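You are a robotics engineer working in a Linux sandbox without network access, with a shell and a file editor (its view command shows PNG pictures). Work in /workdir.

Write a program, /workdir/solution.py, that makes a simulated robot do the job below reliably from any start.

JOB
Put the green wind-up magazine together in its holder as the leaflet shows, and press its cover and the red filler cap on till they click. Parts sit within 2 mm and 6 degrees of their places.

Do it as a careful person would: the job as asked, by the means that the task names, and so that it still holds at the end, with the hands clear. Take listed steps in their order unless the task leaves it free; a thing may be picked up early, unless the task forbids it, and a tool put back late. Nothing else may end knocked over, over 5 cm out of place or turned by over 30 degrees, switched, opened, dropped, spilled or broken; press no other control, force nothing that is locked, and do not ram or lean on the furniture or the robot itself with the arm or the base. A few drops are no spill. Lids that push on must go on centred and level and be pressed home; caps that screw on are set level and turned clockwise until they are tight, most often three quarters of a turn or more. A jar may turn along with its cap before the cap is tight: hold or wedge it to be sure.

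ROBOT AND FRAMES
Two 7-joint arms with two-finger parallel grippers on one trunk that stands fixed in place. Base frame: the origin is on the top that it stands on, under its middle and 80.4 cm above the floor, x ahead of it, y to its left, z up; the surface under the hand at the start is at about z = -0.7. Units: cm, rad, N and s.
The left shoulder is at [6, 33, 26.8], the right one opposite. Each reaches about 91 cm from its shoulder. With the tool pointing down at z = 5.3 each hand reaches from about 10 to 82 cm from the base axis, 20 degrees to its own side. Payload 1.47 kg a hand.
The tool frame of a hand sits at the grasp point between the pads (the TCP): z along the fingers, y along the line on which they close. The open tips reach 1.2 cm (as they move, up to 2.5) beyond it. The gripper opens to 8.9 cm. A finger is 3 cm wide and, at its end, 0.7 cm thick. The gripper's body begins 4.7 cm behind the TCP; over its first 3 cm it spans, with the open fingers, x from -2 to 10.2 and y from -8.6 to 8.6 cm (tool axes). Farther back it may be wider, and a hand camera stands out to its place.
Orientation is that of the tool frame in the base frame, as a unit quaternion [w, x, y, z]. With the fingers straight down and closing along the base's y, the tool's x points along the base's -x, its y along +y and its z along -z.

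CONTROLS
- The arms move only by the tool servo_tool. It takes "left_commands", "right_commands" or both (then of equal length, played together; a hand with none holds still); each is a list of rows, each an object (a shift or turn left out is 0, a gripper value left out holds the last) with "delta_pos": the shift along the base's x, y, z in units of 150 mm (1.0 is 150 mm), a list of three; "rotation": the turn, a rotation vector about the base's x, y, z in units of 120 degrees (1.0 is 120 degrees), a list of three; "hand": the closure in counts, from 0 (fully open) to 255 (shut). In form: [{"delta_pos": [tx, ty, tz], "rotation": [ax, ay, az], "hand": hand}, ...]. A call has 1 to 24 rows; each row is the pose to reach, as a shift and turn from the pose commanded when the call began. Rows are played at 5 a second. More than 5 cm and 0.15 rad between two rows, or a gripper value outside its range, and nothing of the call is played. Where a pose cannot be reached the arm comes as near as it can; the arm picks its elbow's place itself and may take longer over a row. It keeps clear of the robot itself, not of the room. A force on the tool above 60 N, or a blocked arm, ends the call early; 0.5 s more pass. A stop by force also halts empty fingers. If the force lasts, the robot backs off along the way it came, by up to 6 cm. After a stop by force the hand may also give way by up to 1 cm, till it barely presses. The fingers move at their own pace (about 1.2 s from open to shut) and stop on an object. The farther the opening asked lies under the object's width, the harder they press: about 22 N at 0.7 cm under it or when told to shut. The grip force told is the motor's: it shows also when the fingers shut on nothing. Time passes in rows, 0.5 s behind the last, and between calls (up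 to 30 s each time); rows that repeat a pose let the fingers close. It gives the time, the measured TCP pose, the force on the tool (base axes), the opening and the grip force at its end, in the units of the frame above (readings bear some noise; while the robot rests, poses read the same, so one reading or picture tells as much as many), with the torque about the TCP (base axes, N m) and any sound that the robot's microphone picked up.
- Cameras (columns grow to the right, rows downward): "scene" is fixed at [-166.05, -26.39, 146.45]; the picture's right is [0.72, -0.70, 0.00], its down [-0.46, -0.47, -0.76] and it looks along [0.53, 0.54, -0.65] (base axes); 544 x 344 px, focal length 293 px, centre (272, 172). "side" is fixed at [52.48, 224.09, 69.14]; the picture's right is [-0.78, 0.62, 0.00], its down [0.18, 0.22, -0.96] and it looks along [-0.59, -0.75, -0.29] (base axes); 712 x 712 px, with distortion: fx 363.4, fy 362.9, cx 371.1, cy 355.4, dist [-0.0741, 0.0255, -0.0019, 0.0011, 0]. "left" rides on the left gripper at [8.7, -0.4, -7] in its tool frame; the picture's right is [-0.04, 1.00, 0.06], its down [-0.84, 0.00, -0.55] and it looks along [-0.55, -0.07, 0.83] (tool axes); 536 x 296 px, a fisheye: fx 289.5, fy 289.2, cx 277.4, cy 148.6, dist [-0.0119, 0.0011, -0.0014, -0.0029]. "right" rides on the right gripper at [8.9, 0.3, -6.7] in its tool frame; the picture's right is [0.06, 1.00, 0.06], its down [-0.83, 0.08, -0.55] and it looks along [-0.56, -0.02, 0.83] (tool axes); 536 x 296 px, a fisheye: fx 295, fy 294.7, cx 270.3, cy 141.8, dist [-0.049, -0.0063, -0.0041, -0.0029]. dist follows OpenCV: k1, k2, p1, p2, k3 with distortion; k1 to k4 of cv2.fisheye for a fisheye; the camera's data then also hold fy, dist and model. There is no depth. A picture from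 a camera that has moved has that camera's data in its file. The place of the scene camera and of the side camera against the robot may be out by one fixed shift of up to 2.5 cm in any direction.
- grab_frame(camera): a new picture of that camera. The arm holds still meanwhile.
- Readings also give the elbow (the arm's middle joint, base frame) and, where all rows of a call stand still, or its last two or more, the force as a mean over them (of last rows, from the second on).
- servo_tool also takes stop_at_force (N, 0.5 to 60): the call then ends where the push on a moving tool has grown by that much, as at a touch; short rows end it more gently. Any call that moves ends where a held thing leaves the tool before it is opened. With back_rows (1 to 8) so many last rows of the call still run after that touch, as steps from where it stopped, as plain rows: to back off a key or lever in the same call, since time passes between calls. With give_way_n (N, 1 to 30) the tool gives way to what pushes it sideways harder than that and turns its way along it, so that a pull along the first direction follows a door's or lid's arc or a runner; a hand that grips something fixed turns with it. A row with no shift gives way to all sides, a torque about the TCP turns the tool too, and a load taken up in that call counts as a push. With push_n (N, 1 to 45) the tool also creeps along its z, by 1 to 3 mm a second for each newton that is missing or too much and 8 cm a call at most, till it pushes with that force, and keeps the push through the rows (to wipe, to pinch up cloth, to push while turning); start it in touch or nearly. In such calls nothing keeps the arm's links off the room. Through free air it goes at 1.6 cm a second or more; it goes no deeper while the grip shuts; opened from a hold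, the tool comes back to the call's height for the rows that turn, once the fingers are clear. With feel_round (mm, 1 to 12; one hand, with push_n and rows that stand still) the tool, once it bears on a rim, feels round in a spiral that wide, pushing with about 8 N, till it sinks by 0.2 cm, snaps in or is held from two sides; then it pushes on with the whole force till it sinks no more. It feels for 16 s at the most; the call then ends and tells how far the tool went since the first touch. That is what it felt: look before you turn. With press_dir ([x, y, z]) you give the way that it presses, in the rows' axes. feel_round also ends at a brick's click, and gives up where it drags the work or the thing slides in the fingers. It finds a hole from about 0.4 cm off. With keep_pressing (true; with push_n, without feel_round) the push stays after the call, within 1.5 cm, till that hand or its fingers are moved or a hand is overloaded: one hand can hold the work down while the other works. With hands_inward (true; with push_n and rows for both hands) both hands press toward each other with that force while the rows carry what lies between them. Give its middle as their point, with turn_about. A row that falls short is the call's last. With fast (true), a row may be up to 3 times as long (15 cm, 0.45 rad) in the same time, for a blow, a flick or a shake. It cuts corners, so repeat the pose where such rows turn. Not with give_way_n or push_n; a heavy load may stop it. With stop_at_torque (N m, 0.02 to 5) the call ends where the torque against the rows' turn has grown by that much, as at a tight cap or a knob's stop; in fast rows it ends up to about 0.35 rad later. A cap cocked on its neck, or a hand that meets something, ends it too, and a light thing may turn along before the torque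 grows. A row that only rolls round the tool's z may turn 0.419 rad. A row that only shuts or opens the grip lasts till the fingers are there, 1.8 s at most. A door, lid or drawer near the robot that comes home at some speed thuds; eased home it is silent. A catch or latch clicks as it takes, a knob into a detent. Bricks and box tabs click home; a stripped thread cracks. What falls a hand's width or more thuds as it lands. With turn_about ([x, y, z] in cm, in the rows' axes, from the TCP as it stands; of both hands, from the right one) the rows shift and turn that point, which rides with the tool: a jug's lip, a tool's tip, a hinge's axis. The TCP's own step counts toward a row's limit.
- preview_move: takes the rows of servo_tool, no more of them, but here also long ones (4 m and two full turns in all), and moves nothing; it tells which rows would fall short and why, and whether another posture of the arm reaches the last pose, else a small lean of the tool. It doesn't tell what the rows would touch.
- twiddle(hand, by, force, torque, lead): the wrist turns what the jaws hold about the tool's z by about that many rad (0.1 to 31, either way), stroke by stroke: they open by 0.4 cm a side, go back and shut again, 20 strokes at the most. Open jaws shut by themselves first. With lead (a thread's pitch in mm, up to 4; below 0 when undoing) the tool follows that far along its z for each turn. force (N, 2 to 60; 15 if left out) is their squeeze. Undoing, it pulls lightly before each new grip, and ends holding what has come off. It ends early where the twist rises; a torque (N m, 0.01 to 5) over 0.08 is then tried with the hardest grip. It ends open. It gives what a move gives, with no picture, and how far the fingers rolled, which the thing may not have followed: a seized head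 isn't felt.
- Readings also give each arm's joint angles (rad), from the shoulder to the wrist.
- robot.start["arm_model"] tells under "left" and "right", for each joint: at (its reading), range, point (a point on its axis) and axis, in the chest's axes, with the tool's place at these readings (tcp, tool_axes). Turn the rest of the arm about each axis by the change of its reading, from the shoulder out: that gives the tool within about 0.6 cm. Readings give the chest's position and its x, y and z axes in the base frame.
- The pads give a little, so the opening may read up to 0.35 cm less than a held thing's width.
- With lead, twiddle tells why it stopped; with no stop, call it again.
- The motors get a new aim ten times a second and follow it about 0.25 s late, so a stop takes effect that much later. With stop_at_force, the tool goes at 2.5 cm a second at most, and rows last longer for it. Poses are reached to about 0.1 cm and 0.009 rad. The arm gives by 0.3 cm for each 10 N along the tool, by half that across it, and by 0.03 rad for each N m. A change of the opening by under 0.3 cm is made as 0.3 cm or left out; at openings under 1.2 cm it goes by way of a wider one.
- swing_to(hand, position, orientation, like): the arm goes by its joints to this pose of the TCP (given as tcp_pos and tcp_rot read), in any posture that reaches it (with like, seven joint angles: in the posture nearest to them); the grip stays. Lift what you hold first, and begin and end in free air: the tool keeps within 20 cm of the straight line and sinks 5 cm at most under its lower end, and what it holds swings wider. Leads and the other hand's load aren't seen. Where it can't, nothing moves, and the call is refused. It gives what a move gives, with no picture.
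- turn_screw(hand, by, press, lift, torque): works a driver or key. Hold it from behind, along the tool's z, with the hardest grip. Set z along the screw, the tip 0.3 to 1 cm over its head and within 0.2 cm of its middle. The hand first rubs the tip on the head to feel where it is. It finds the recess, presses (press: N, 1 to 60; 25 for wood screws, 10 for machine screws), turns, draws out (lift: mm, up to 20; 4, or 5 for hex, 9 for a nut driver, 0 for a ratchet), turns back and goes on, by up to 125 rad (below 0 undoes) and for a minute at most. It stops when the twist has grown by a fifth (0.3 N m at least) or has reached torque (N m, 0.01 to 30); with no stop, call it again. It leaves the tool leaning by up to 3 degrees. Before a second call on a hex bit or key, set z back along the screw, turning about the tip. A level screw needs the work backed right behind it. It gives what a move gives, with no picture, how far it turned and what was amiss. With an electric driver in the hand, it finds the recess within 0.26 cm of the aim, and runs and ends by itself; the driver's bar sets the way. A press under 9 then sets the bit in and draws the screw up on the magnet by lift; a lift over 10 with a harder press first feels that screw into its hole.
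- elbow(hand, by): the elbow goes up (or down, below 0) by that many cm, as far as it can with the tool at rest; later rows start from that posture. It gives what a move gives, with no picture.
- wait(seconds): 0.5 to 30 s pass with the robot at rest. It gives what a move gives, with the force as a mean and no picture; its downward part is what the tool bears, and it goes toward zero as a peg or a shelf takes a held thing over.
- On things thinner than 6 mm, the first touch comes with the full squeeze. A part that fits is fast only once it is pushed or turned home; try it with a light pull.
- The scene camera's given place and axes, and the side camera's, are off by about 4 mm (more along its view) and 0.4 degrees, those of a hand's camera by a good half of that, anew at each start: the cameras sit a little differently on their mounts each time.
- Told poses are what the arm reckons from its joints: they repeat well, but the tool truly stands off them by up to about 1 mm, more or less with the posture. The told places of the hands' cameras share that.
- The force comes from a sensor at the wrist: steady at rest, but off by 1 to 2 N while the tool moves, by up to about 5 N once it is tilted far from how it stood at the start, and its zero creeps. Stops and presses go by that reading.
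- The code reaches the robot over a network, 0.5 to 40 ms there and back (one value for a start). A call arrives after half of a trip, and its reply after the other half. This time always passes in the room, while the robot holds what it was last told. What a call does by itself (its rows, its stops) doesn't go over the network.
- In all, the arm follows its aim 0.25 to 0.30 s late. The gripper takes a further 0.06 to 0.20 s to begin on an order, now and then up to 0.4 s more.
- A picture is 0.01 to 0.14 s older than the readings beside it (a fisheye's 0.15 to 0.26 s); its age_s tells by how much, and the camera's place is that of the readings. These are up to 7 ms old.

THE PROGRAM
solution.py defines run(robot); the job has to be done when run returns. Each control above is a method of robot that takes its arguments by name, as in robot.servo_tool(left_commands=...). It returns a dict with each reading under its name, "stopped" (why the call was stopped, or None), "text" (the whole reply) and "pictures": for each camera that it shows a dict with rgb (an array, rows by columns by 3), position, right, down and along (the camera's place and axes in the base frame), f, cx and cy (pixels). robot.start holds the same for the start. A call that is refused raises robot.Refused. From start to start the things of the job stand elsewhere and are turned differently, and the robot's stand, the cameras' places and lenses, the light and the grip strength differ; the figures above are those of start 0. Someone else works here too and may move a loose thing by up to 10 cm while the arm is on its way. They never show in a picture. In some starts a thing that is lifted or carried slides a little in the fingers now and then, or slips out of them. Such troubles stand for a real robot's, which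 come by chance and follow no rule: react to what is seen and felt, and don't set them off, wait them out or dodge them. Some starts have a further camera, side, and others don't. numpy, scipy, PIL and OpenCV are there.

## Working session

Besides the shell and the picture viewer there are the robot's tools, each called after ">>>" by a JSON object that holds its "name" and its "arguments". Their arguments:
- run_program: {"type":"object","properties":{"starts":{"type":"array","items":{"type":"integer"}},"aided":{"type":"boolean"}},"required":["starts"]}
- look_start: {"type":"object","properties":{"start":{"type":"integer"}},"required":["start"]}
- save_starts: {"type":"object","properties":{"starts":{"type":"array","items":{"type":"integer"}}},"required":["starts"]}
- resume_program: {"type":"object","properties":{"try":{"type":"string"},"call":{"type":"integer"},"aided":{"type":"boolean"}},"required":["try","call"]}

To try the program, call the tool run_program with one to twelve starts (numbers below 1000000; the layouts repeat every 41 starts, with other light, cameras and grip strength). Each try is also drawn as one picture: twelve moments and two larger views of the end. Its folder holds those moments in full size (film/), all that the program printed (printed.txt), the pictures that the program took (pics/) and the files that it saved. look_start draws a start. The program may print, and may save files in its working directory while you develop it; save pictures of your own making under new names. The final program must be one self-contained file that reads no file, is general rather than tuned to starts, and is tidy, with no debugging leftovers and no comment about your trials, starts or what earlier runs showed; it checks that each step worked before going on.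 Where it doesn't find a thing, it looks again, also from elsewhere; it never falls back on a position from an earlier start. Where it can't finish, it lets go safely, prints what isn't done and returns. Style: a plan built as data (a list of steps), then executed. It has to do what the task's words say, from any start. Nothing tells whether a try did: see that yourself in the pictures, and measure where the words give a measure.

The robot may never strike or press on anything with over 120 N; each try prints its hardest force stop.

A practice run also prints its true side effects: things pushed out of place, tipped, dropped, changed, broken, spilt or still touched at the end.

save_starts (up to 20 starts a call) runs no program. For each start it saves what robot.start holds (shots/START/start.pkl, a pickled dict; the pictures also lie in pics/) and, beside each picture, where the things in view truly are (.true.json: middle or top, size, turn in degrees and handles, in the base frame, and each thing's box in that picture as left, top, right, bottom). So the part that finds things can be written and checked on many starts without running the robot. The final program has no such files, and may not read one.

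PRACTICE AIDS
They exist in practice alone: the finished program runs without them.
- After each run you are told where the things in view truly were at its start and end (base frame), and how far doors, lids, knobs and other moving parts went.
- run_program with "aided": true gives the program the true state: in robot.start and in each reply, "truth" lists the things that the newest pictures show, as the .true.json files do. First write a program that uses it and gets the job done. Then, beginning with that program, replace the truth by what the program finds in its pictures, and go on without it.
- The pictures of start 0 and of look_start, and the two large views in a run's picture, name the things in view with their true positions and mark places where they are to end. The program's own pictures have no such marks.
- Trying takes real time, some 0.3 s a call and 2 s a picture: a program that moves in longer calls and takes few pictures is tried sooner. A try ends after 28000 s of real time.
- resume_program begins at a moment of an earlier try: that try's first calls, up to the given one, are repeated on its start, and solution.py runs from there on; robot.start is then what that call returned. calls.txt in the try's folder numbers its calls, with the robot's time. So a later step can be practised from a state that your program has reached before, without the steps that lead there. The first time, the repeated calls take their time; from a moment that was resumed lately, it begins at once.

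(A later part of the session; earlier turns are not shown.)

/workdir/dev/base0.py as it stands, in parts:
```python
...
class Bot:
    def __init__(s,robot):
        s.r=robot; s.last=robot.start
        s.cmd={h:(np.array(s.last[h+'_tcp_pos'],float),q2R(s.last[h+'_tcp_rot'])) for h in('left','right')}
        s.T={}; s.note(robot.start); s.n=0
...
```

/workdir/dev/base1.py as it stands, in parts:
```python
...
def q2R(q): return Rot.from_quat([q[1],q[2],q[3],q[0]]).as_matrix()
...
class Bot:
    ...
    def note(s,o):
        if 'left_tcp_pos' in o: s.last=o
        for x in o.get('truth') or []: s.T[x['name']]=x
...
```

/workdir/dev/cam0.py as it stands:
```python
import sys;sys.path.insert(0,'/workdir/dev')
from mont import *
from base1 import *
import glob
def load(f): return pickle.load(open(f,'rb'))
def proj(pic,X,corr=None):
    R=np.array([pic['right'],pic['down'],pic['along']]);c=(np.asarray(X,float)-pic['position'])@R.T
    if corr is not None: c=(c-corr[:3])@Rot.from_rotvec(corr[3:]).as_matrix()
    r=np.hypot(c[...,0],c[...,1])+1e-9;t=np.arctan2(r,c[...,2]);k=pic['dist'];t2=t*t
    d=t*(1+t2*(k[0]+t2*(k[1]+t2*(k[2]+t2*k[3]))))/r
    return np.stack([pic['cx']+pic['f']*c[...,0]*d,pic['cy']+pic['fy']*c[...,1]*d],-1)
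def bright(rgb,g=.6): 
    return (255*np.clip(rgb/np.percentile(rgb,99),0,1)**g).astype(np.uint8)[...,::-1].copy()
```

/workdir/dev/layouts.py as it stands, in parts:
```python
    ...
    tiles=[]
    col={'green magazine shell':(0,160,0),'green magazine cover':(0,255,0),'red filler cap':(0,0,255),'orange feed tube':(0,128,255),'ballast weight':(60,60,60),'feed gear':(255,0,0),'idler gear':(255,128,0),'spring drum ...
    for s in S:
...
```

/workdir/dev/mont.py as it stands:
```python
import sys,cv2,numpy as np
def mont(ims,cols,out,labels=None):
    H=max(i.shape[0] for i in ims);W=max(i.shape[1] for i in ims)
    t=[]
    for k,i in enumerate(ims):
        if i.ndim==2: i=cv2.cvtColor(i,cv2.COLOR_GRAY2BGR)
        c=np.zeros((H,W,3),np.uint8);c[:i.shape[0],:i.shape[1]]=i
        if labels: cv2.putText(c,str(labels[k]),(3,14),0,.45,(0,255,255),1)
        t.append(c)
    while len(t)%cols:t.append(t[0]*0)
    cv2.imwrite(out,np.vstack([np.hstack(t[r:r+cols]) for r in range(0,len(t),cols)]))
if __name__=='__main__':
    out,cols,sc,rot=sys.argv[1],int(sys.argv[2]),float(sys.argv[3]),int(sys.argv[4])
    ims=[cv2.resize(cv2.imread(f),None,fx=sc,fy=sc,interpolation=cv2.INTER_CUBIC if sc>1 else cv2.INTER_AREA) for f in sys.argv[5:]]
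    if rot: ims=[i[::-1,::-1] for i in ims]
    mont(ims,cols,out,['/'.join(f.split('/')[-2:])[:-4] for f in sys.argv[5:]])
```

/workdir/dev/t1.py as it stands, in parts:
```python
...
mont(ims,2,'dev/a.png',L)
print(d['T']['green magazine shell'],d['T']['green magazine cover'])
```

View /workdir/dev/a.png

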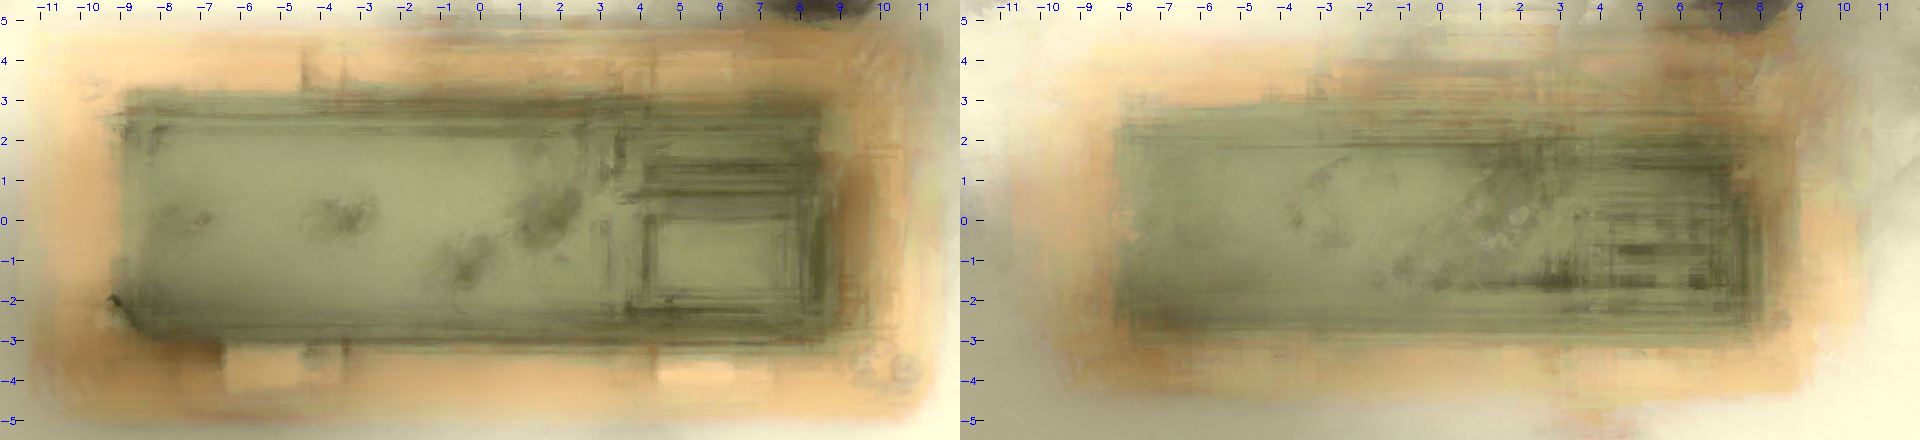

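```bash
mkdir -p /workdir/src && cd /workdir && cat > src/a_head.py <<'E'
"""Assembles the green wind-up magazine in its holder.

The hand cameras survey the bench, are calibrated on the holder, and measure
every part by fitting its edges. Lengths are in cm, angles in rad, forces in N.
"""
from dataclasses import dataclass
from itertools import product

import cv2
import numpy as np
from scipy import ndimage
from scipy.spatial.transform import Rotation

UP = np.array([0.0, 0.0, 1.0])
FULL_OPENING = 8.88


class Trouble(Exception):
    """A step did not work."""


def turn(vector):
    """The matrix of a rotation vector."""
    return cv2.Rodrigues(np.asarray(vector, float))[0]


def turn_between(start, end):
    return Rotation.from_matrix(end @ start.T).as_rotvec()


def wrap(angle):
    return (angle + np.pi) % (2 * np.pi) - np.pi


def unit(vectors):
    return vectors / (np.linalg.norm(vectors, axis=-1, keepdims=True) + 1e-12)


def tool_axes(heading, pitch=0.0):
    """Fingers down, the camera's side toward `heading` and raised by `pitch`."""
    return turn([0, 0, heading]) @ turn([0, -pitch, 0]) @ np.diag([1.0, -1.0, -1.0])


def tip_reach(opening):
    """How far the finger tips stand beyond the TCP; they swing on 5.5 cm links."""
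    return np.sqrt(5.5 ** 2 - (opening / 2 - 0.89) ** 2) - 3.0
E
cat > src/b_solids.py <<'E'
# ---------------------------------------------------------------- solids

class Box:
    def __init__(self, x, y, z):
        self.low, self.high = np.sort([x, y, z]).T.astype(float)

    def edges(self, eye, spacing):
        """Points on the edges that face the eye, their directions and, on the outline, the way out."""
        bounds = np.array([self.low, self.high])
        facing = np.array([eye < self.low, eye > self.high])
        found = []
        for axis, i, j in product(range(3), (0, 1), (0, 1)):
            a, b = (axis + 1) % 3, (axis + 2) % 3
            length = self.high[axis] - self.low[axis]
            if length < 0.3 or not (facing[i, a] or facing[j, b]):
                continue
            count = max(2, int(length / spacing))
            rows = np.zeros((count, 3, 3))
            rows[:, 0, axis] = self.low[axis] + length * (np.arange(count) + 0.7) / (count + 0.4)
            rows[:, 0, a], rows[:, 0, b] = bounds[i, a], bounds[j, b]
            rows[:, 1, axis] = 1
            if facing[i, a] != facing[j, b]:
                rows[:, 2, a], rows[:, 2, b] = 2 * i - 1, 2 * j - 1
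            found.append(rows)
        return np.concatenate(found) if found else np.zeros((0, 3, 3))

    def hides(self, points, eye, grow=-0.015):
        """Which points' lines of sight pass through the solid."""
        way = eye - points + 1e-9
        first, second = (self.low - grow - points) / way, (self.high + grow - points) / way
        enter, leave = np.minimum(first, second).max(-1), np.maximum(first, second).min(-1)
        return (enter < leave) & (leave > 0) & (enter < 1)


class Cylinder:
    """Stands upright; with no height it is a circle, such as the mouth of a hole."""

    def __init__(self, radius, z, at=(0, 0)):
        self.radius, self.at = radius, np.array(at, float)
        self.low, self.high = np.r_[self.at - radius, z[0]], np.r_[self.at + radius, z[1]]

    def edges(self, eye, spacing):
        count = max(12, int(2 * np.pi * self.radius / spacing))
        angles = 2 * np.pi * np.arange(count) / count
        out = np.c_[np.cos(angles), np.sin(angles), np.zeros(count)]
        along = np.c_[-out[:, 1], out[:, 0], np.zeros(count)]
        toward = eye[:2] - self.at
        near = out[:, :2] @ toward > self.radius
        rim = np.r_[self.at, 0] + self.radius * out
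        found = [np.stack([rim + self.high[2] * UP, along, out * ~near[:, None]], 1)]
        height = self.high[2] - self.low[2]
        if height > 0 and near.any():
            found.append(np.stack([rim + self.low[2] * UP, along, out], 1)[near])
            count = int(height / spacing)
            levels = self.low[2] + height * (np.arange(count) + 0.7) / (count + 0.4)
            for side in (-1, 1):
                angle = np.arctan2(*toward[::-1]) + side * np.arccos(self.radius / np.hypot(*toward))
                rows = np.zeros((count, 3, 3))
                rows[:, 2, :2] = np.cos(angle), np.sin(angle)
                rows[:, 0] = np.c_[self.at + self.radius * rows[:, 2, :2], levels]
                rows[:, 1] = UP
                found.append(rows)
        return np.concatenate(found)

    def hides(self, points, eye, grow=-0.015):
        if self.high[2] - self.low[2] + 2 * grow <= 0:
            return np.zeros(len(points), bool)
        way = eye - points + 1e-9
        ends = np.array([self.low[2] - grow, self.high[2] + grow])
        enter, leave = np.sort((ends - points[:, 2:]) / way[:, 2:]).clip(0, 1).T
        flat, start = way[:, :2], points[:, :2] - self.at
        nearest = np.clip(-(start * flat).sum(1) / (flat * flat).sum(1), enter, leave)
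        return (enter < leave) & (np.hypot(*(start + nearest[:, None] * flat).T) < self.radius + grow)
E
cat > dev/fit0.py <<'E'
import sys;sys.path.insert(0,'/workdir/dev')
from cam0 import load,bright,mont,glob,q2R,pickle,time
exec(open('/workdir/src/a_head.py').read());exec(open('/workdir/src/b_solids.py').read())
class Thing:
    def __init__(s,solids,state,tint=None,spacing=.3): s.solids=solids;s.state=np.array(list(state)+[1.]*(7-len(state)),float);s.tint=tint;s.spacing=spacing
    def M(s): return turn([0,0,s.state[3]])*[s.state[4],s.state[4]*s.state[6],s.state[5]]
    def world(s,P): return P@s.M().T+s.state[:3]
    def local(s,P): return (P-s.state[:3])@np.linalg.inv(s.M()).T
GAMMA=1.
class View:
    def __init__(s,d,corr):
        s.d=d;p=s.pic=d['pic'];s.corr=corr;s.A=np.array([p['right'],p['down'],p['along']]).T;s.p=np.array(p['position'],float)
        s.rgb=p['rgb'].astype(np.float32);s.shift=np.zeros(6)
        s.img=cv2.GaussianBlur((s.rgb/s.rgb.mean())**GAMMA,(0,0),.6)
        h=d['hand'];s.tp=np.array(d['read'][h+'_tcp_pos']);s.tR=q2R(d['read'][h+'_tcp_rot']);s.w=d['read'][h+'_opening']
    def eye(s): return s.p+s.A@s.corr[:3]+s.shift[:3]
    def project(s,X):
        c=(X-s.eye())@(s.A@turn(s.corr[3:]+s.shift[3:]));p=s.pic
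        r=np.hypot(c[...,0],c[...,1])+1e-9;t=np.minimum(np.arctan2(r,c[...,2]),1.25);k=p['dist'];t2=t*t
        d=t*(1+t2*(k[0]+t2*(k[1]+t2*(k[2]+t2*k[3]))))/r
        return np.stack([p['cx']+p['f']*c[...,0]*d,p['cy']+p['fy']*c[...,1]*d],-1)
    def sees(s,X):
        uv=s.project(X);ok=(uv[:,0]>4)&(uv[:,1]>4)&(uv[:,0]<531)&(uv[:,1]<291)&(unit(X-s.eye())@s.A[:,2]>.55)
        L=(X-s.tp)@s.tR;e=(s.eye()-s.tp)@s.tR;t=tip_reach(s.w)
        for g in(-1,1):
            for b in(Box((-1.5,1.5),(g*s.w/2,g*(s.w/2+1.1)),(t-5,t)),Box((-1.5,1.5),(0,g*9),(-15,t-4.5))): ok&=~b.hides(L,e,.25)
        return ok
def samp(img,uv):
    sh=uv.shape[:-1];u=uv.reshape(len(uv),-1,2).astype(np.float32)
    return cv2.remap(img,u,None,cv2.INTER_CUBIC,borderMode=cv2.BORDER_REPLICATE).reshape(sh+img.shape[2:])
def match(v,t,reach,others,tinted):
    e=v.eye();E=np.concatenate([b.edges(t.local(e),t.spacing) for b in t.solids])
    if tinted: E=E[E[:,2].any(1)]
    X=t.world(E[:,0]);ok=v.sees(X)
    for o in others:
        for b in o.solids: ok&=~b.hides(o.local(X),o.local(e))
    E=E[ok]
    if not len(E):return None
    uv=v.project(t.world(E[:,0]));T=unit(v.project(t.world(E[:,0]+.01*E[:,1]))-uv);N=T[:,::-1]*[1,-1]
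    N*=np.where(((v.project(t.world(E[:,0]+.01*E[:,2]))-uv)*N).sum(1)<0,-1,1)[:,None]
    st=np.arange(-reach-1.5,reach+1.6,.5)
    P=samp(v.img,uv[:,None,None]+st[None,:,None,None]*N[:,None,None]+np.array([-1.2,0,1.2])[None,None,:,None]*T[:,None,None]).mean(2)
    if tinted:
        c=ndimage.gaussian_filter1d(np.log(np.maximum(P,0)+.03)@t.tint,1.5,axis=1);G=(c[:,:-2]-c[:,2:]).clip(0)
    else: G=np.linalg.norm(P[:,2:]-P[:,:-2],axis=2)/(np.linalg.norm(P.mean(1),axis=1)[:,None]+.1)/GAMMA
    st=st[2:-2];a,b,c=G[:,:-2],G[:,1:-1],G[:,2:]
    sc=b*(b>=a)*(b>c)*np.exp(-(st/reach)**2);k=sc.argmax(1);i=np.arange(len(k));a,b,c=a[i,k],b[i,k],c[i,k]
    off=st[k]+.25*(c-a)/(2*b-a-c+1e-9);w=(sc[i,k]>0)*b**2/(b**2+.05**2)
    return E[:,0],uv+off.clip(-reach,reach)[:,None]*N,N,w
def fit(views,things,free,reaches,others=None,tinted=False):
    """free: list of (array,index,prior sigma)"""
    others=things if others is None else others
    x0=np.array([a[i] for a,i,s in free]);sg=np.array([s for a,i,s in free])
    for reach in reaches:
        M=[(v,t,m) for v in views for t in things if (m:=match(v,t,reach,others,tinted)) is not None]
        res=lambda:np.concatenate([((v.project(t.world(m[0]))-m[1])*m[2]).sum(1) for v,t,m in M])
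        w0=np.concatenate([m[3] for v,t,m in M]);r=res();J=[]
        for a,i,s in free: a[i]+=1e-5;J.append((res()-r)/1e-5);a[i]-=1e-5
        J=np.array(J).T;x=np.array([a[i] for a,i,s in free]);d=x*0
        for it in range(8):
            w=w0/(1+((r+J@d)/(.25*reach))**2)**2
            d=-np.linalg.solve(J.T@(J*w[:,None])+np.diag(1/sg**2),J.T@(w*r)+(x-x0)/sg**2)
        for (a,i,s),dd in zip(free,d):a[i]+=dd
    r=r+J@d;fit.M=M
    return np.median(np.abs(r[w0>.3])) if (w0>.3).any() else 9,(w0*(np.abs(r)<.7)).mean()
def draw(v,things,sc=2,others=None):
    im=cv2.resize(bright(v.pic['rgb']),None,fx=sc,fy=sc,interpolation=cv2.INTER_CUBIC)
    for t in things:
        m=match(v,t,2,others or things,False)
        if m is None:continue
        for u in v.project(t.world(m[0])): cv2.circle(im,tuple(int(round(x*16)) for x in (u+.5)*sc-.5),14,(255,0,255),-1,cv2.LINE_AA,4)
    return im
E
cat > dev/t2.py <<'E'
from fit0 import *
corr=np.zeros(6)
V=[View(load(f),corr) for f in sorted(glob.glob('runs/007_start39/sh*.pkl'))]
H=Thing([Box((-11,11),(-4.8,4.8),(-1,0))],[23.4,8.6,.2,-np.pi/2],np.array([1,-.5,-.5]),.5)
S=Thing([Box((-8.95,8.95),(-3.05,3.05),(0,.9))],[23.4,8.6,.2,-np.pi/2],np.array([-1,1,0]),.5)
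F=[(corr,i,.5 if i<3 else .01) for i in range(6)]+[(H.state,i,1) for i in range(7)]
print(fit(V,[H],F,[20,14,8,5,3],[H,S],True),corr,H.state)
print(fit(V,[H],F,[3,2,2],[H,S]),corr,H.state)
import fit0
for g in(2.2,1.5,1.):
    fit0.GAMMA=g;V=[View(v.d,corr) for v in V];print(g,fit(V,[H],F,[2,2],[H,S]),corr,H.state)
pickle.dump((corr,H.state),open('dev/c39.pkl','wb'))
sh=[]
for v in V: 
    q=fit([v],[H],[(v.shift,i,.1) for i in range(3)],[2,2],[H,S]);sh.append(np.r_[v.shift[:3],q[0]])
print(np.std(sh,0),np.mean(sh,0))
xs=np.arange(-12,12,.0125);ys=np.arange(5.2,-5.2,-.0125);ims=[]
O=Thing([],H.state[:4])
for z in(.9,):
    X,Y=np.meshgrid(xs,ys);P=O.world(np.stack([X,Y,X*0+z],-1));acc=0;n=0
    for v in V:
        ok=cv2.resize(v.sees(P[::8,::8].reshape(-1,3)).reshape(P[::8,::8].shape[:2]).astype(np.float32),P.shape[1::-1])[...,None]
        acc=acc+ok*samp(v.rgb/np.median(v.rgb),v.project(P));n=n+ok
    im=bright(acc/(n+1e-6),.8)
    for x in range(-11,12):cv2.putText(im,str(x),(int((x+12)*80)-4,10),0,.35,(255,0,0));im[12:20,int((x+12)*80)]=0
    for y in range(-5,6):cv2.putText(im,str(y),(0,int((5.2-y)*80)+4),0,.35,(255,0,0));im[int((5.2-y)*80),16:24]=0
    ims.append(im)
mont(ims,1,'dev/a.png')
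E
time python3 dev/t2.py 2>&1 | tail -12
```

```text
(np.float64(0.3800658908057696), np.float64(0.5795376285304231)) [ 0.449 -0.006 -0.284 -0.005  0.004 -0.003] [23.395  8.619  0.037 -1.566  1.027  0.451  0.972]
(np.float64(0.3177511631687304), np.float32(0.64623135)) [ 0.448  0.006 -0.295 -0.004  0.004 -0.003] [23.397  8.614  0.114 -1.568  1.022  0.829  0.968]
2.2 (np.float64(0.3440727628050296), np.float32(0.6031221)) [ 0.455  0.028 -0.292 -0.003  0.004 -0.003] [23.388  8.618  0.123 -1.568  1.021  0.893  0.967]
1.5 (np.float64(0.3304482537939391), np.float32(0.628608)) [ 0.451  0.018 -0.292 -0.003  0.004 -0.003] [23.393  8.615  0.118 -1.568  1.022  0.857  0.968]
1.0 (np.float64(0.3191393532002255), np.float32(0.6442812)) [ 0.449  0.007 -0.296 -0.004  0.004 -0.003] [23.396  8.614  0.113 -1.567  1.022  0.829  0.968]
[0.022 0.022 0.028 0.073] [0.005 0.003 0.004 0.217]
real	0m5.086s
user	0m4.975s
sys	0m0.767s
```

View /workdir/dev/a.png

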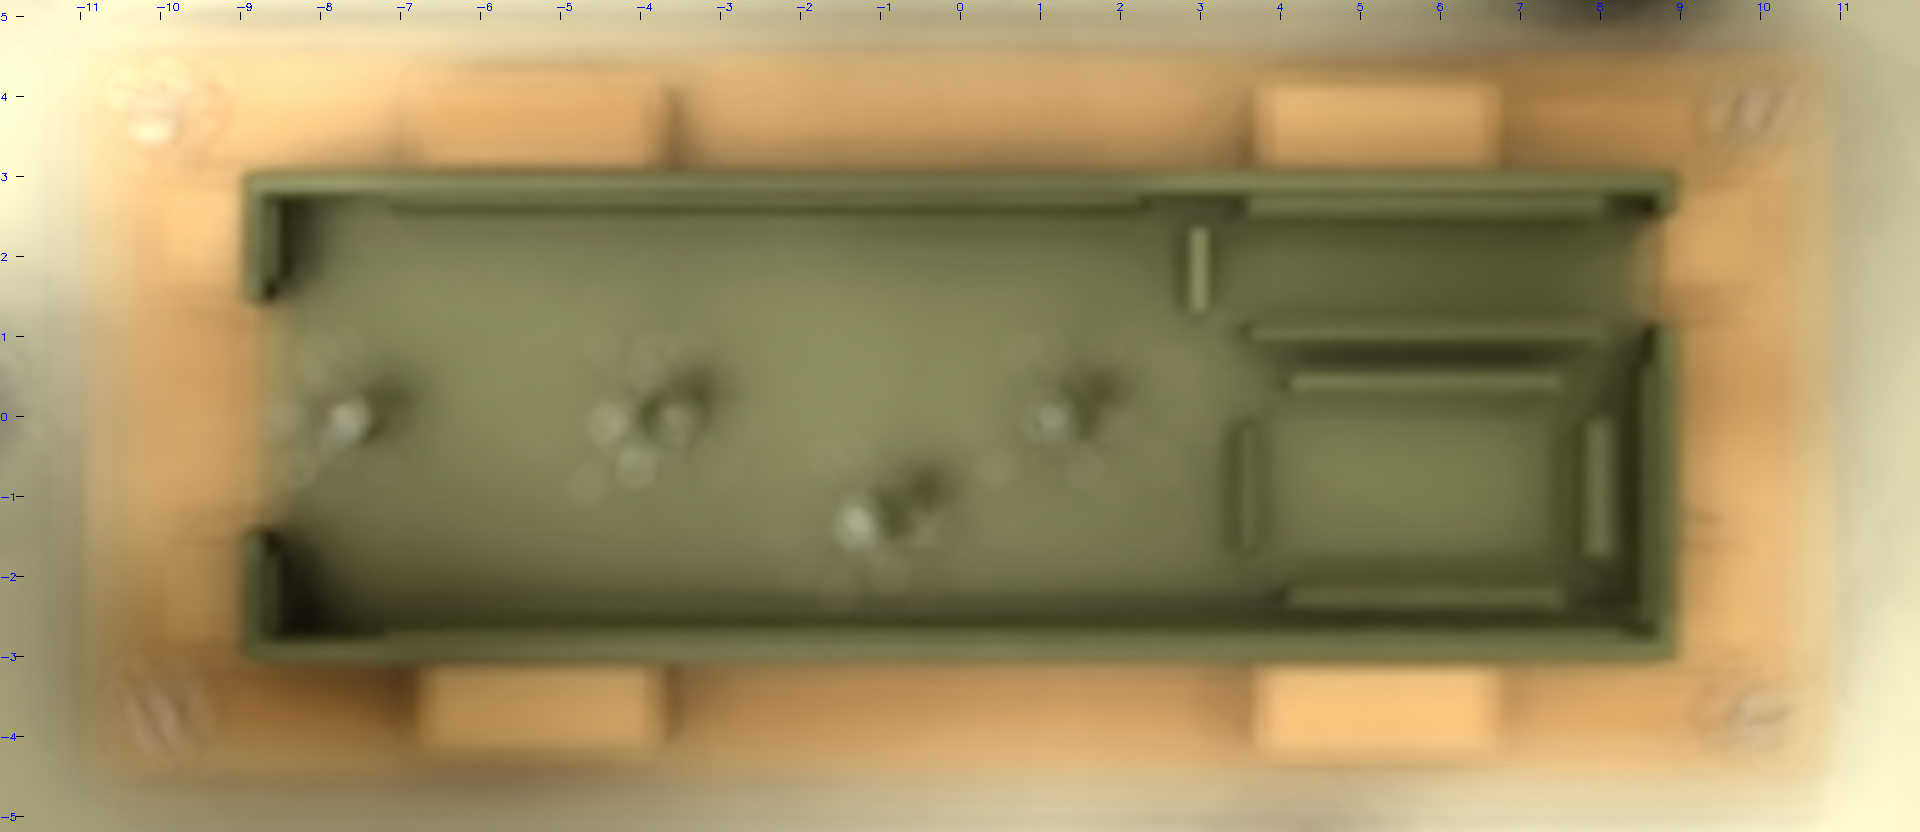

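```bash
cd /workdir && cat > dev/t3.py <<'E'
from fit0 import *
corr,hs=pickle.load(open('dev/c39.pkl','rb'))
V=[View(load(f),corr) for f in sorted(glob.glob('runs/007_start39/sh*.pkl'))]
O=Thing([],[*hs[:2],.15,hs[3],1.053,1.0])
B=dict(holder=((-10.67,10.67),(-4.51,4.51),(-.9,0)),floor=((-8.5,8.5),(-2.88,2.88),(0,.25)),
 wp=((-8.5,8.5),(2.65,2.9),(0,.9)),wm=((-8.5,8.5),(-2.65,-2.9),(0,.9)),e1=((-8.5,-8.25),(1.4,2.9),(0,.9)),e2=((-8.5,-8.25),(-1.4,-2.9),(0,.9)),e3=((8.25,8.5),(-2.9,1.07),(0,.9)),
 lp=((-6.8,2.15),(2.47,2.6),(.25,1.1)),lm=((-6.8,7.6),(-2.47,-2.6),(.25,1.1)),le=((8.08,8.2),(-2.4,.6),(.25,1.1)),
 t1=((3.42,7.65),(.9,1.1),(.25,.85)),t2=((3.42,7.65),(2.4,2.6),(.25,.85)),t3=((2.74,2.94),(1.27,2.23),(.25,.85)),
 b1=((3.95,7.1),(.31,.51),(.25,.85)),b2=((3.95,7.1),(-2.23,-2.03),(.25,.85)),b3=((3.33,3.53),(-1.66,-.05),(.25,.85)),b4=((7.46,7.66),(-1.66,-.05),(.25,.85)))
for k,(a,b) in enumerate(product((-1,1),(-1,1))):
    B[f'k{k}']=((a*3.5,a*6.5),(b*2.93,b*3.93),(0,.55));B[f'q{k}']=((a*8.53,a*9.53),(b*1.5,b*2.7),(0,.25))
T={}
for n,b in B.items():
    b=np.sort(b);c=b.mean(1);c[2]=b[2,0];T[n]=Thing([Box(*(b-c[:,None]))],[*O.world(c),*O.state[3:6]])
for k,c in enumerate(((-7.2,0),(-3.65,0),(-.95,-1.2),(1.25,0))): T[f'pin{k}']=Thing([Cylinder(.24,(-1.7,0))],[*O.world(np.r_[c,2.]),*O.state[3:6]],spacing=.1)
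for k,(a,b) in enumerate(product((-1,1),(-1,1))): T[f'scr{k}']=Thing([Cylinder(.35,(0,0))],[*O.world(np.r_[a*9.9,b*3.75,.1]),*O.state[3:6]],spacing=.1)
al=list(T.values())
def show():
  for n,t in T.items():
    b=t.solids[0];lo,hi=O.local(t.world(b.low)),O.local(t.world(b.high))
    print(n,*((np.c_[lo,hi].ravel(),) if n in B else ((lo+hi)[:2]/2,hi[2].round(3),((hi-lo)[0]/2).round(3))),np.round(t.q,2))
for rep in range(2):
  for n,t in T.items():
    near=[o for m,o in T.items() if m in('holder','floor','wp','wm','e3','lp','lm') or o is t or np.linalg.norm(o.state[:2]-t.state[:2])<2]
    t.q=fit(V,[t],[(t.state,i,.2) for i in((0,1,2,4,5,6) if n in B else(0,1,2,4))],[4,3,2,1.5] if n not in B else [2,1.5],near)
  if rep==0:
    big=[T[n] for n in T if n[:3] in('hol','wp','wm','pin','scr')]
    print(fit(V,big,[(corr,i,.5 if i<3 else .01) for i in range(6)]+[(t.state,i,1) for t in big for i in range(3)]+[(T['holder'].state,3,1)],[2,1.5]),corr,T['holder'].state)
show()
pickle.dump((corr,hs),open('dev/c39b.pkl','wb'))
mont([draw(V[k],al,1.8) for k in(7,27)],2,'dev/a.png')
E
time python3 dev/t3.py 2>&1 | tail -42
```

```text
(np.float64(0.4278086075689081), np.float32(0.57872057)) [ 0.439  0.001 -0.302 -0.005  0.005 -0.003] [23.398  8.614 -0.712 -1.568  1.054  0.925  1.   ]
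holder [-10.68   10.679  -4.511   4.515  -0.862  -0.029] [0.32 0.65]
floor [-8.492  8.523 -2.911  2.92   0.153  0.246] [0.46 0.59]
wp [-8.496  8.435  2.663  2.881  0.062  1.041] [0.37 0.66]
wm [-8.458  8.418 -2.884 -2.654  0.098  1.031] [0.4  0.62]
e1 [-8.466 -8.233  1.357  2.888  0.032  1.011] [0.45 0.61]
e2 [-8.488 -8.253 -2.904 -1.348  0.     1.   ] [0.47 0.57]
e3 [ 8.231  8.464 -2.928  1.064  0.063  1.015] [0.35 0.64]
lp [-6.784  2.206  2.455  2.546  0.314  1.194] [0.51 0.56]
lm [-6.825  7.601 -2.558 -2.469  0.273  1.181] [0.54 0.57]
le [ 7.989  8.1   -2.373  0.578  0.357  1.365] [0.43 0.6 ]
t1 [3.38  7.56  0.898 1.076 0.227 0.794] [0.61 0.48]
t2 [3.429 7.549 2.357 2.599 0.346 0.905] [0.42 0.62]
t3 [2.751 2.937 1.243 2.236 0.328 0.824] [0.3  0.72]
b1 [3.882 7.071 0.276 0.491 0.352 0.89 ] [0.4  0.61]
b2 [ 3.894  7.142 -2.207 -2.054  0.393  1.045] [0.37 0.66]
b3 [ 3.334  3.542 -1.63  -0.055  0.336  1.024] [0.38 0.63]
b4 [ 7.407  7.631 -1.649 -0.042  0.319  0.886] [0.39 0.6 ]
k0 [-6.476 -3.483 -4.017 -2.945 -0.047  0.494] [0.33 0.59]
q0 [-9.599 -8.547 -2.771 -1.574  0.022  0.265] [0.35 0.61]
k1 [-6.449 -3.504  2.973  4.018  0.003  0.521] [0.48 0.5 ]
q1 [-9.582 -8.518  1.609  2.719  0.027  0.278] [0.36 0.51]
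k2 [ 3.506  6.427 -4.016 -2.968  0.014  0.528] [0.31 0.56]
q2 [ 8.548  9.577 -2.769 -1.557  0.069  0.307] [0.41 0.49]
k3 [3.51  6.439 2.983 4.001 0.037 0.526] [0.4  0.58]
q3 [8.523 9.58  1.611 2.761 0.031 0.289] [0.33 0.63]
pin0 [-7.182 -0.007] 1.94 0.227 [0.67 0.46]
pin1 [-3.545 -0.013] 1.94 0.253 [0.67 0.46]
pin2 [-0.759 -1.14 ] 1.988 0.284 [0.53 0.53]
pin3 [1.298 0.037] 2.017 0.242 [0.61 0.47]
scr0 [-9.832 -3.726] 0.127 0.341 [0.25 0.75]
scr1 [-9.802  3.749] 0.12 0.337 [0.34 0.66]
scr2 [ 9.795 -3.735] 0.152 0.333 [0.3  0.72]
scr3 [9.802 3.726] 0.154 0.334 [0.25 0.77]
real	0m10.200s
user	0m10.294s
sys	0m0.273s
```

```bash
cd /workdir && cat > dev/t4.py <<'E'
from fit0 import *
corr,hs=pickle.load(open('dev/c39b.pkl','rb'))
V=[View(load(f),corr) for f in sorted(glob.glob('runs/007_start39/sh*.pkl'))]
O=Thing([],[*hs[:2],.12,-1.568,1.053,1.0])
ims=[]
for c in((-7.2,0),(-3.55,0),(-.76,-1.14),(1.3,0)):
    X=O.world(np.array([[*c,2.0]]));L=[v for v in V if v.sees(X)[0]];L.sort(key=lambda v:np.linalg.norm(v.eye()-X))
    for v in L[:12]:
        u=v.project(X)[0];g=np.stack(np.meshgrid(np.arange(-80,80)/4,np.arange(-80,80)/4),-1)+u
        im=bright(samp(v.rgb,g).clip(0));cv2.circle(im,(80,80),1,(255,0,255),-1);ims.append(im[::-1,::-1])
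mont(ims,12,'dev/a.png')
E
python3 dev/t4.py 2>&1 | tail
```

```text
(no output)
```

View /workdir/dev/a.png

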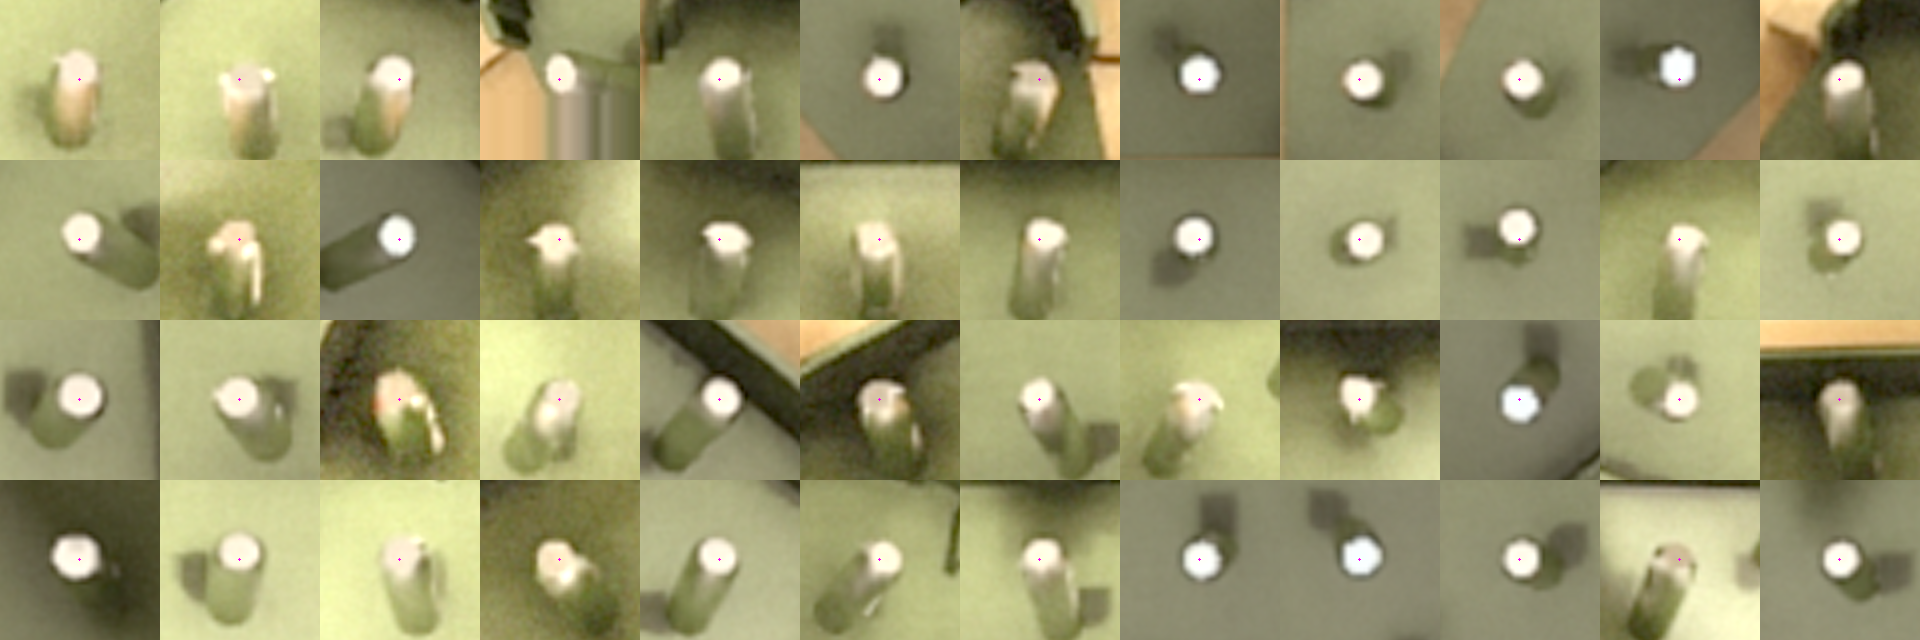

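```bash
cd /workdir && cat > dev/t5.py <<'E'
from fit0 import *
corr,hs=pickle.load(open('dev/c39b.pkl','rb'))
V=[View(load(f),corr) for f in sorted(glob.glob('runs/007_start39/sh*.pkl'))]
st=[*hs[:2],.12,-1.568,1.053,1.0]
O=Thing([Box((-10.68,10.68),(-4.513,4.513),(-.85,0))]+[Cylinder(.335,(.16,.16),(a*9.81,b*3.735)) for a in(-1,1) for b in(-1,1)]+[Box((a*3.5,a*6.45),(b*2.97,b*4.015),(0,.55)) for a in(-1,1) for b in(-1,1)],st)
S=Thing([Box((-8.5,8.5),(-2.9,2.9),(0,1.05))],st,np.array([-1,1,0]));S.state=O.state
for v in V: fit([v],[O],[(v.shift,i,.1) for i in range(3)],[4,3,2],[O,S])
F=[(corr,i,.5 if i<3 else .01) for i in range(6)]+[(O.state,i,1) for i in range(4)]+[(v.shift,i,.05 if i<3 else .002) for v in V for i in range(6)]
print(fit(V,[O],F,[2,1.5],[O,S]),corr,O.state)
print(np.std([v.shift for v in V],0))
def sub(name,solid,c,idx,views,oth,reaches=(3,2,2),**k):
    t=Thing([solid],[*O.world(np.array(c,float)),*O.state[3:6]],np.array([-1,1,0]),spacing=.1)
    q=fit(views,[t],[(t.state,i,.3) for i in idx],reaches,oth+[t],**k)
    lo,hi=O.local(t.world(solid.low)),O.local(t.world(solid.high));print(name,len(views),(lo+hi)[:2]/2,(hi-lo)[:2]/2,lo[2].round(3),hi[2].round(3),np.round(q,2))
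for c in((-7.2,0),(-3.55,0),(-.76,-1.14),(1.3,0)):
    X=O.world(np.r_[c,2.]);sub('pin',Cylinder(.22,(0,0)),[*c,2.],(0,1,2,4),[v for v in V if unit(v.eye()-X)[2]>.88],[])
for a,b in product((-1,1),(-1,1)): sub('scr',Cylinder(.335,(0,0)),[a*9.81,b*3.735,.16],(0,1,2,4),V,[S])
sub('holder',Box((-10.68,10.68),(-4.513,4.513),(-.85,0)),[0,0,0],(0,1,2,4,5,6),V,[S])
sub('shell',Box((-8.5,8.5),(-2.9,2.9),(0,1.05)),[0,0,0],(0,1,2,4,5,6),V,[O],tinted=True)
sub('shell',Box((-8.5,8.5),(-2.9,2.9),(0,1.05)),[0,0,0],(0,1,2,4,5,6),V,[O])
Tr=V[0].d['T'];z0=O.state[2]-.9
P={'winding wheel':[Cylinder(1.68,(0,.5)),Cylinder(.8,(.5,1.8)),Cylinder(.3,(1.8,1.8))],'spring drum':[Cylinder(1.88,(0,.5)),Cylinder(1.6,(.5,1.8)),Cylinder(.3,(1.8,1.8))],
'idler gear':[Cylinder(.98,(0,.5)),Cylinder(.7,(.5,1.8)),Cylinder(.3,(1.8,1.8))],'feed gear':[Cylinder(1.32,(0,.5)),Cylinder(1.,(.5,1.8)),Cylinder(.3,(1.8,1.8))],
'red filler cap':[Cylinder(1.13,(.4,.6)),Cylinder(.95,(.6,1.55))],'ballast weight':[Box((-1.9,1.9),(-1.1,1.1),(0,1.8))],
'orange feed tube':[Box((-2.95,2.1),(-.6,.6),(0,1.8)),Box((2.1,2.95),(-.55,.55),(0,1.1))],'green magazine cover':[Box((-8.5,8.5),(-2.9,2.9),(0,1.55)),Cylinder(.85,(1.55,1.55),(5.5,-.85))]}
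ims=[]
for n,sol in P.items():
    W=[View(load(f),corr) for f in sorted(glob.glob(f"runs/007_start39/{n.split()[-2 if 'gear' in n else -1]}?.pkl"))]
    tr=W[-1].d['T'][n];W=[v for v in W+V if v.d['T'][n]['centre']==tr['centre']]
    c=np.array(tr['centre']);W=[v for v in W if v.sees(c[None])[0] and np.linalg.norm(v.eye()-c)<(30 if 'cover' in n else 22)]
    t=Thing(sol,[*c[:2],z0,np.radians(tr['yaw']),1.053,1.],spacing=.15)
    q=fit(W,[t],[(t.state,i,.3) for i in((0,1,3) if type(sol[0]) is Box else(0,1))],[5,3,2],[t,S,O]);print(n,len(W),t.state,tr['size'],np.round(q,2))
    parts=[]
    for b in sol:
        c=(b.low+b.high)/2;c[2]=b.high[2];bb=Box(*np.c_[b.low-c,b.high-c]) if type(b) is Box else Cylinder(b.radius,(b.low[2]-c[2],0))
        parts.append(Thing([bb],[*t.world(c),*t.state[3:6]],spacing=.15))
    q=fit(W,parts,[(p.state,i,.2) for p in parts for i in((0,1,2,4,5,6) if type(p.solids[0]) is Box else(0,1,2,4,5))],[5,4,3,2,2],parts+[S,O])
    for p in parts:
        b=p.solids[0];lo,hi=t.local(p.world(b.low)),t.local(p.world(b.high));print('   ',(lo+hi)[:2]/2,(hi-lo)[:2]/2,lo[2].round(3),hi[2].round(3),np.round(q,2))
    for v in W[:2]:
        big='cover' in n;sc=1.6 if big else 3.5
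        im=cv2.copyMakeBorder(draw(v,parts,sc),300,300,300,300,0);u=(v.project(t.world(np.array([[0,0,.9]])))[0]*sc+300).astype(int);ims.append(im[u[1]-160:u[1]+160,u[0]-160:u[0]+160][::-1,::-1])
mont(ims,6,'dev/a.png')
E
time python3 dev/t5.py 2>&1 | tail -50
```

```text
(np.float64(0.2345335254225565), np.float32(0.66459036)) [ 0.452  0.02  -0.308 -0.004  0.004 -0.004] [23.397  8.617  0.122 -1.567  1.053  1.     1.   ]
[0.024 0.021 0.027 0.    0.    0.   ]
pin 12 [-7.119  0.002] [0.204 0.204] 2.081 2.081 [0.15 0.96]
pin 16 [-3.483  0.004] [0.199 0.199] 2.085 2.085 [0.13 0.97]
pin 25 [-0.761 -1.144] [0.203 0.203] 2.079 2.079 [0.2 0.9]
pin 24 [1.341 0.004] [0.201 0.201] 2.083 2.083 [0.26 0.81]
scr 38 [-9.811 -3.726] [0.34 0.34] 0.182 0.182 [0.15 0.82]
scr 38 [-9.805  3.737] [0.336 0.336] 0.167 0.167 [0.21 0.73]
scr 38 [ 9.806 -3.738] [0.334 0.334] 0.177 0.177 [0.3  0.68]
scr 38 [9.809 3.728] [0.337 0.337] 0.176 0.176 [0.22 0.74]
holder 38 [ 0.002 -0.001] [10.683  4.512] -0.851 -0.003 [0.21 0.68]
shell 38 [0.004 0.002] [8.434 2.869] 0.245 1.028 [0.4  0.47]
shell 38 [-0.    -0.002] [8.46  2.885] 0.105 1.068 [0.25 0.69]
winding wheel 17 [30.777 -0.386 -0.778 -2.478  1.053  1.     1.   ] [3.6, 3.6, 1.9] [0.72 0.47]
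    [ 0.014 -0.043] [1.736 1.736] 0.156 0.547 [0.34 0.7 ]
    [ 0.008 -0.043] [0.848 0.848] 0.679 1.893 [0.34 0.7 ]
    [ 0.014 -0.046] [0.305 0.305] 1.901 1.901 [0.34 0.7 ]
spring drum 9 [31.541 22.826 -0.778  0.82   1.053  1.     1.   ] [4.0, 4.0, 1.9] [0.67 0.39]
    [-0.008 -0.023] [1.928 1.928] 0.011 0.653 [0.31 0.65]
    [-0.009 -0.022] [1.646 1.646] 0.565 1.865 [0.31 0.65]
    [-0.01  -0.016] [0.292 0.292] 1.864 1.864 [0.31 0.65]
idler gear 11 [23.557 23.263 -0.778  0.262  1.053  1.     1.   ] [2.1, 2.1, 1.9] [0.5  0.59]
    [-0.042 -0.011] [1.053 1.053] 0.123 0.373 [0.29 0.72]
    [-0.029 -0.026] [0.714 0.714] 0.656 1.872 [0.29 0.72]
    [-0.034 -0.025] [0.291 0.291] 1.888 1.888 [0.29 0.72]
feed gear 9 [36.262 14.013 -0.778 -1.885  1.053  1.     1.   ] [2.8, 2.8, 1.9] [0.61 0.49]
    [ 0.024 -0.002] [1.326 1.326] -0.081 0.559 [0.34 0.67]
    [ 0.006 -0.032] [0.998 0.998] 0.635 1.87 [0.34 0.67]
    [ 0.006 -0.038] [0.296 0.296] 1.872 1.872 [0.34 0.67]
red filler cap 27 [16.046  4.275 -0.778  1.676  1.053  1.     1.   ] [2.4, 2.4, 1.6] [0.56 0.56]
    [0.002 0.012] [1.134 1.134] 0.309 0.55 [0.28 0.72]
    [0.004 0.015] [0.905 0.905] 0.613 1.551 [0.28 0.72]
ballast weight 2 [38.094 31.933 -0.778  0.873  1.053  1.     1.   ] [4.0, 2.3, 1.9] [0.41 0.56]
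    [ 0.017 -0.003] [1.887 1.044] -0.21 1.916 [0.19 0.64]
orange feed tube 2 [ 22.415 -11.277  -0.778  -1.755   1.053   1.      1.   ] [6.2, 1.3, 1.9] [0.41 0.52]
    [-0.227 -0.093] [2.66  0.614] -0.235 1.576 [0.15 0.83]
    [ 2.645 -0.075] [0.441 0.563] -0.213 1.076 [0.15 0.83]
green magazine cover 12 [40.398 -0.636 -0.778  1.432  1.053  1.     1.   ] [17.9, 6.1, 1.6] [0.23 0.76]
    [0.029 0.032] [8.463 2.875] 0.003 1.585 [0.2  0.85]
    [ 5.5  -0.85] [0.85 0.85] 1.55 1.55 [0.2  0.85]
real	0m7.388s
user	0m7.468s
sys	0m0.468s
```

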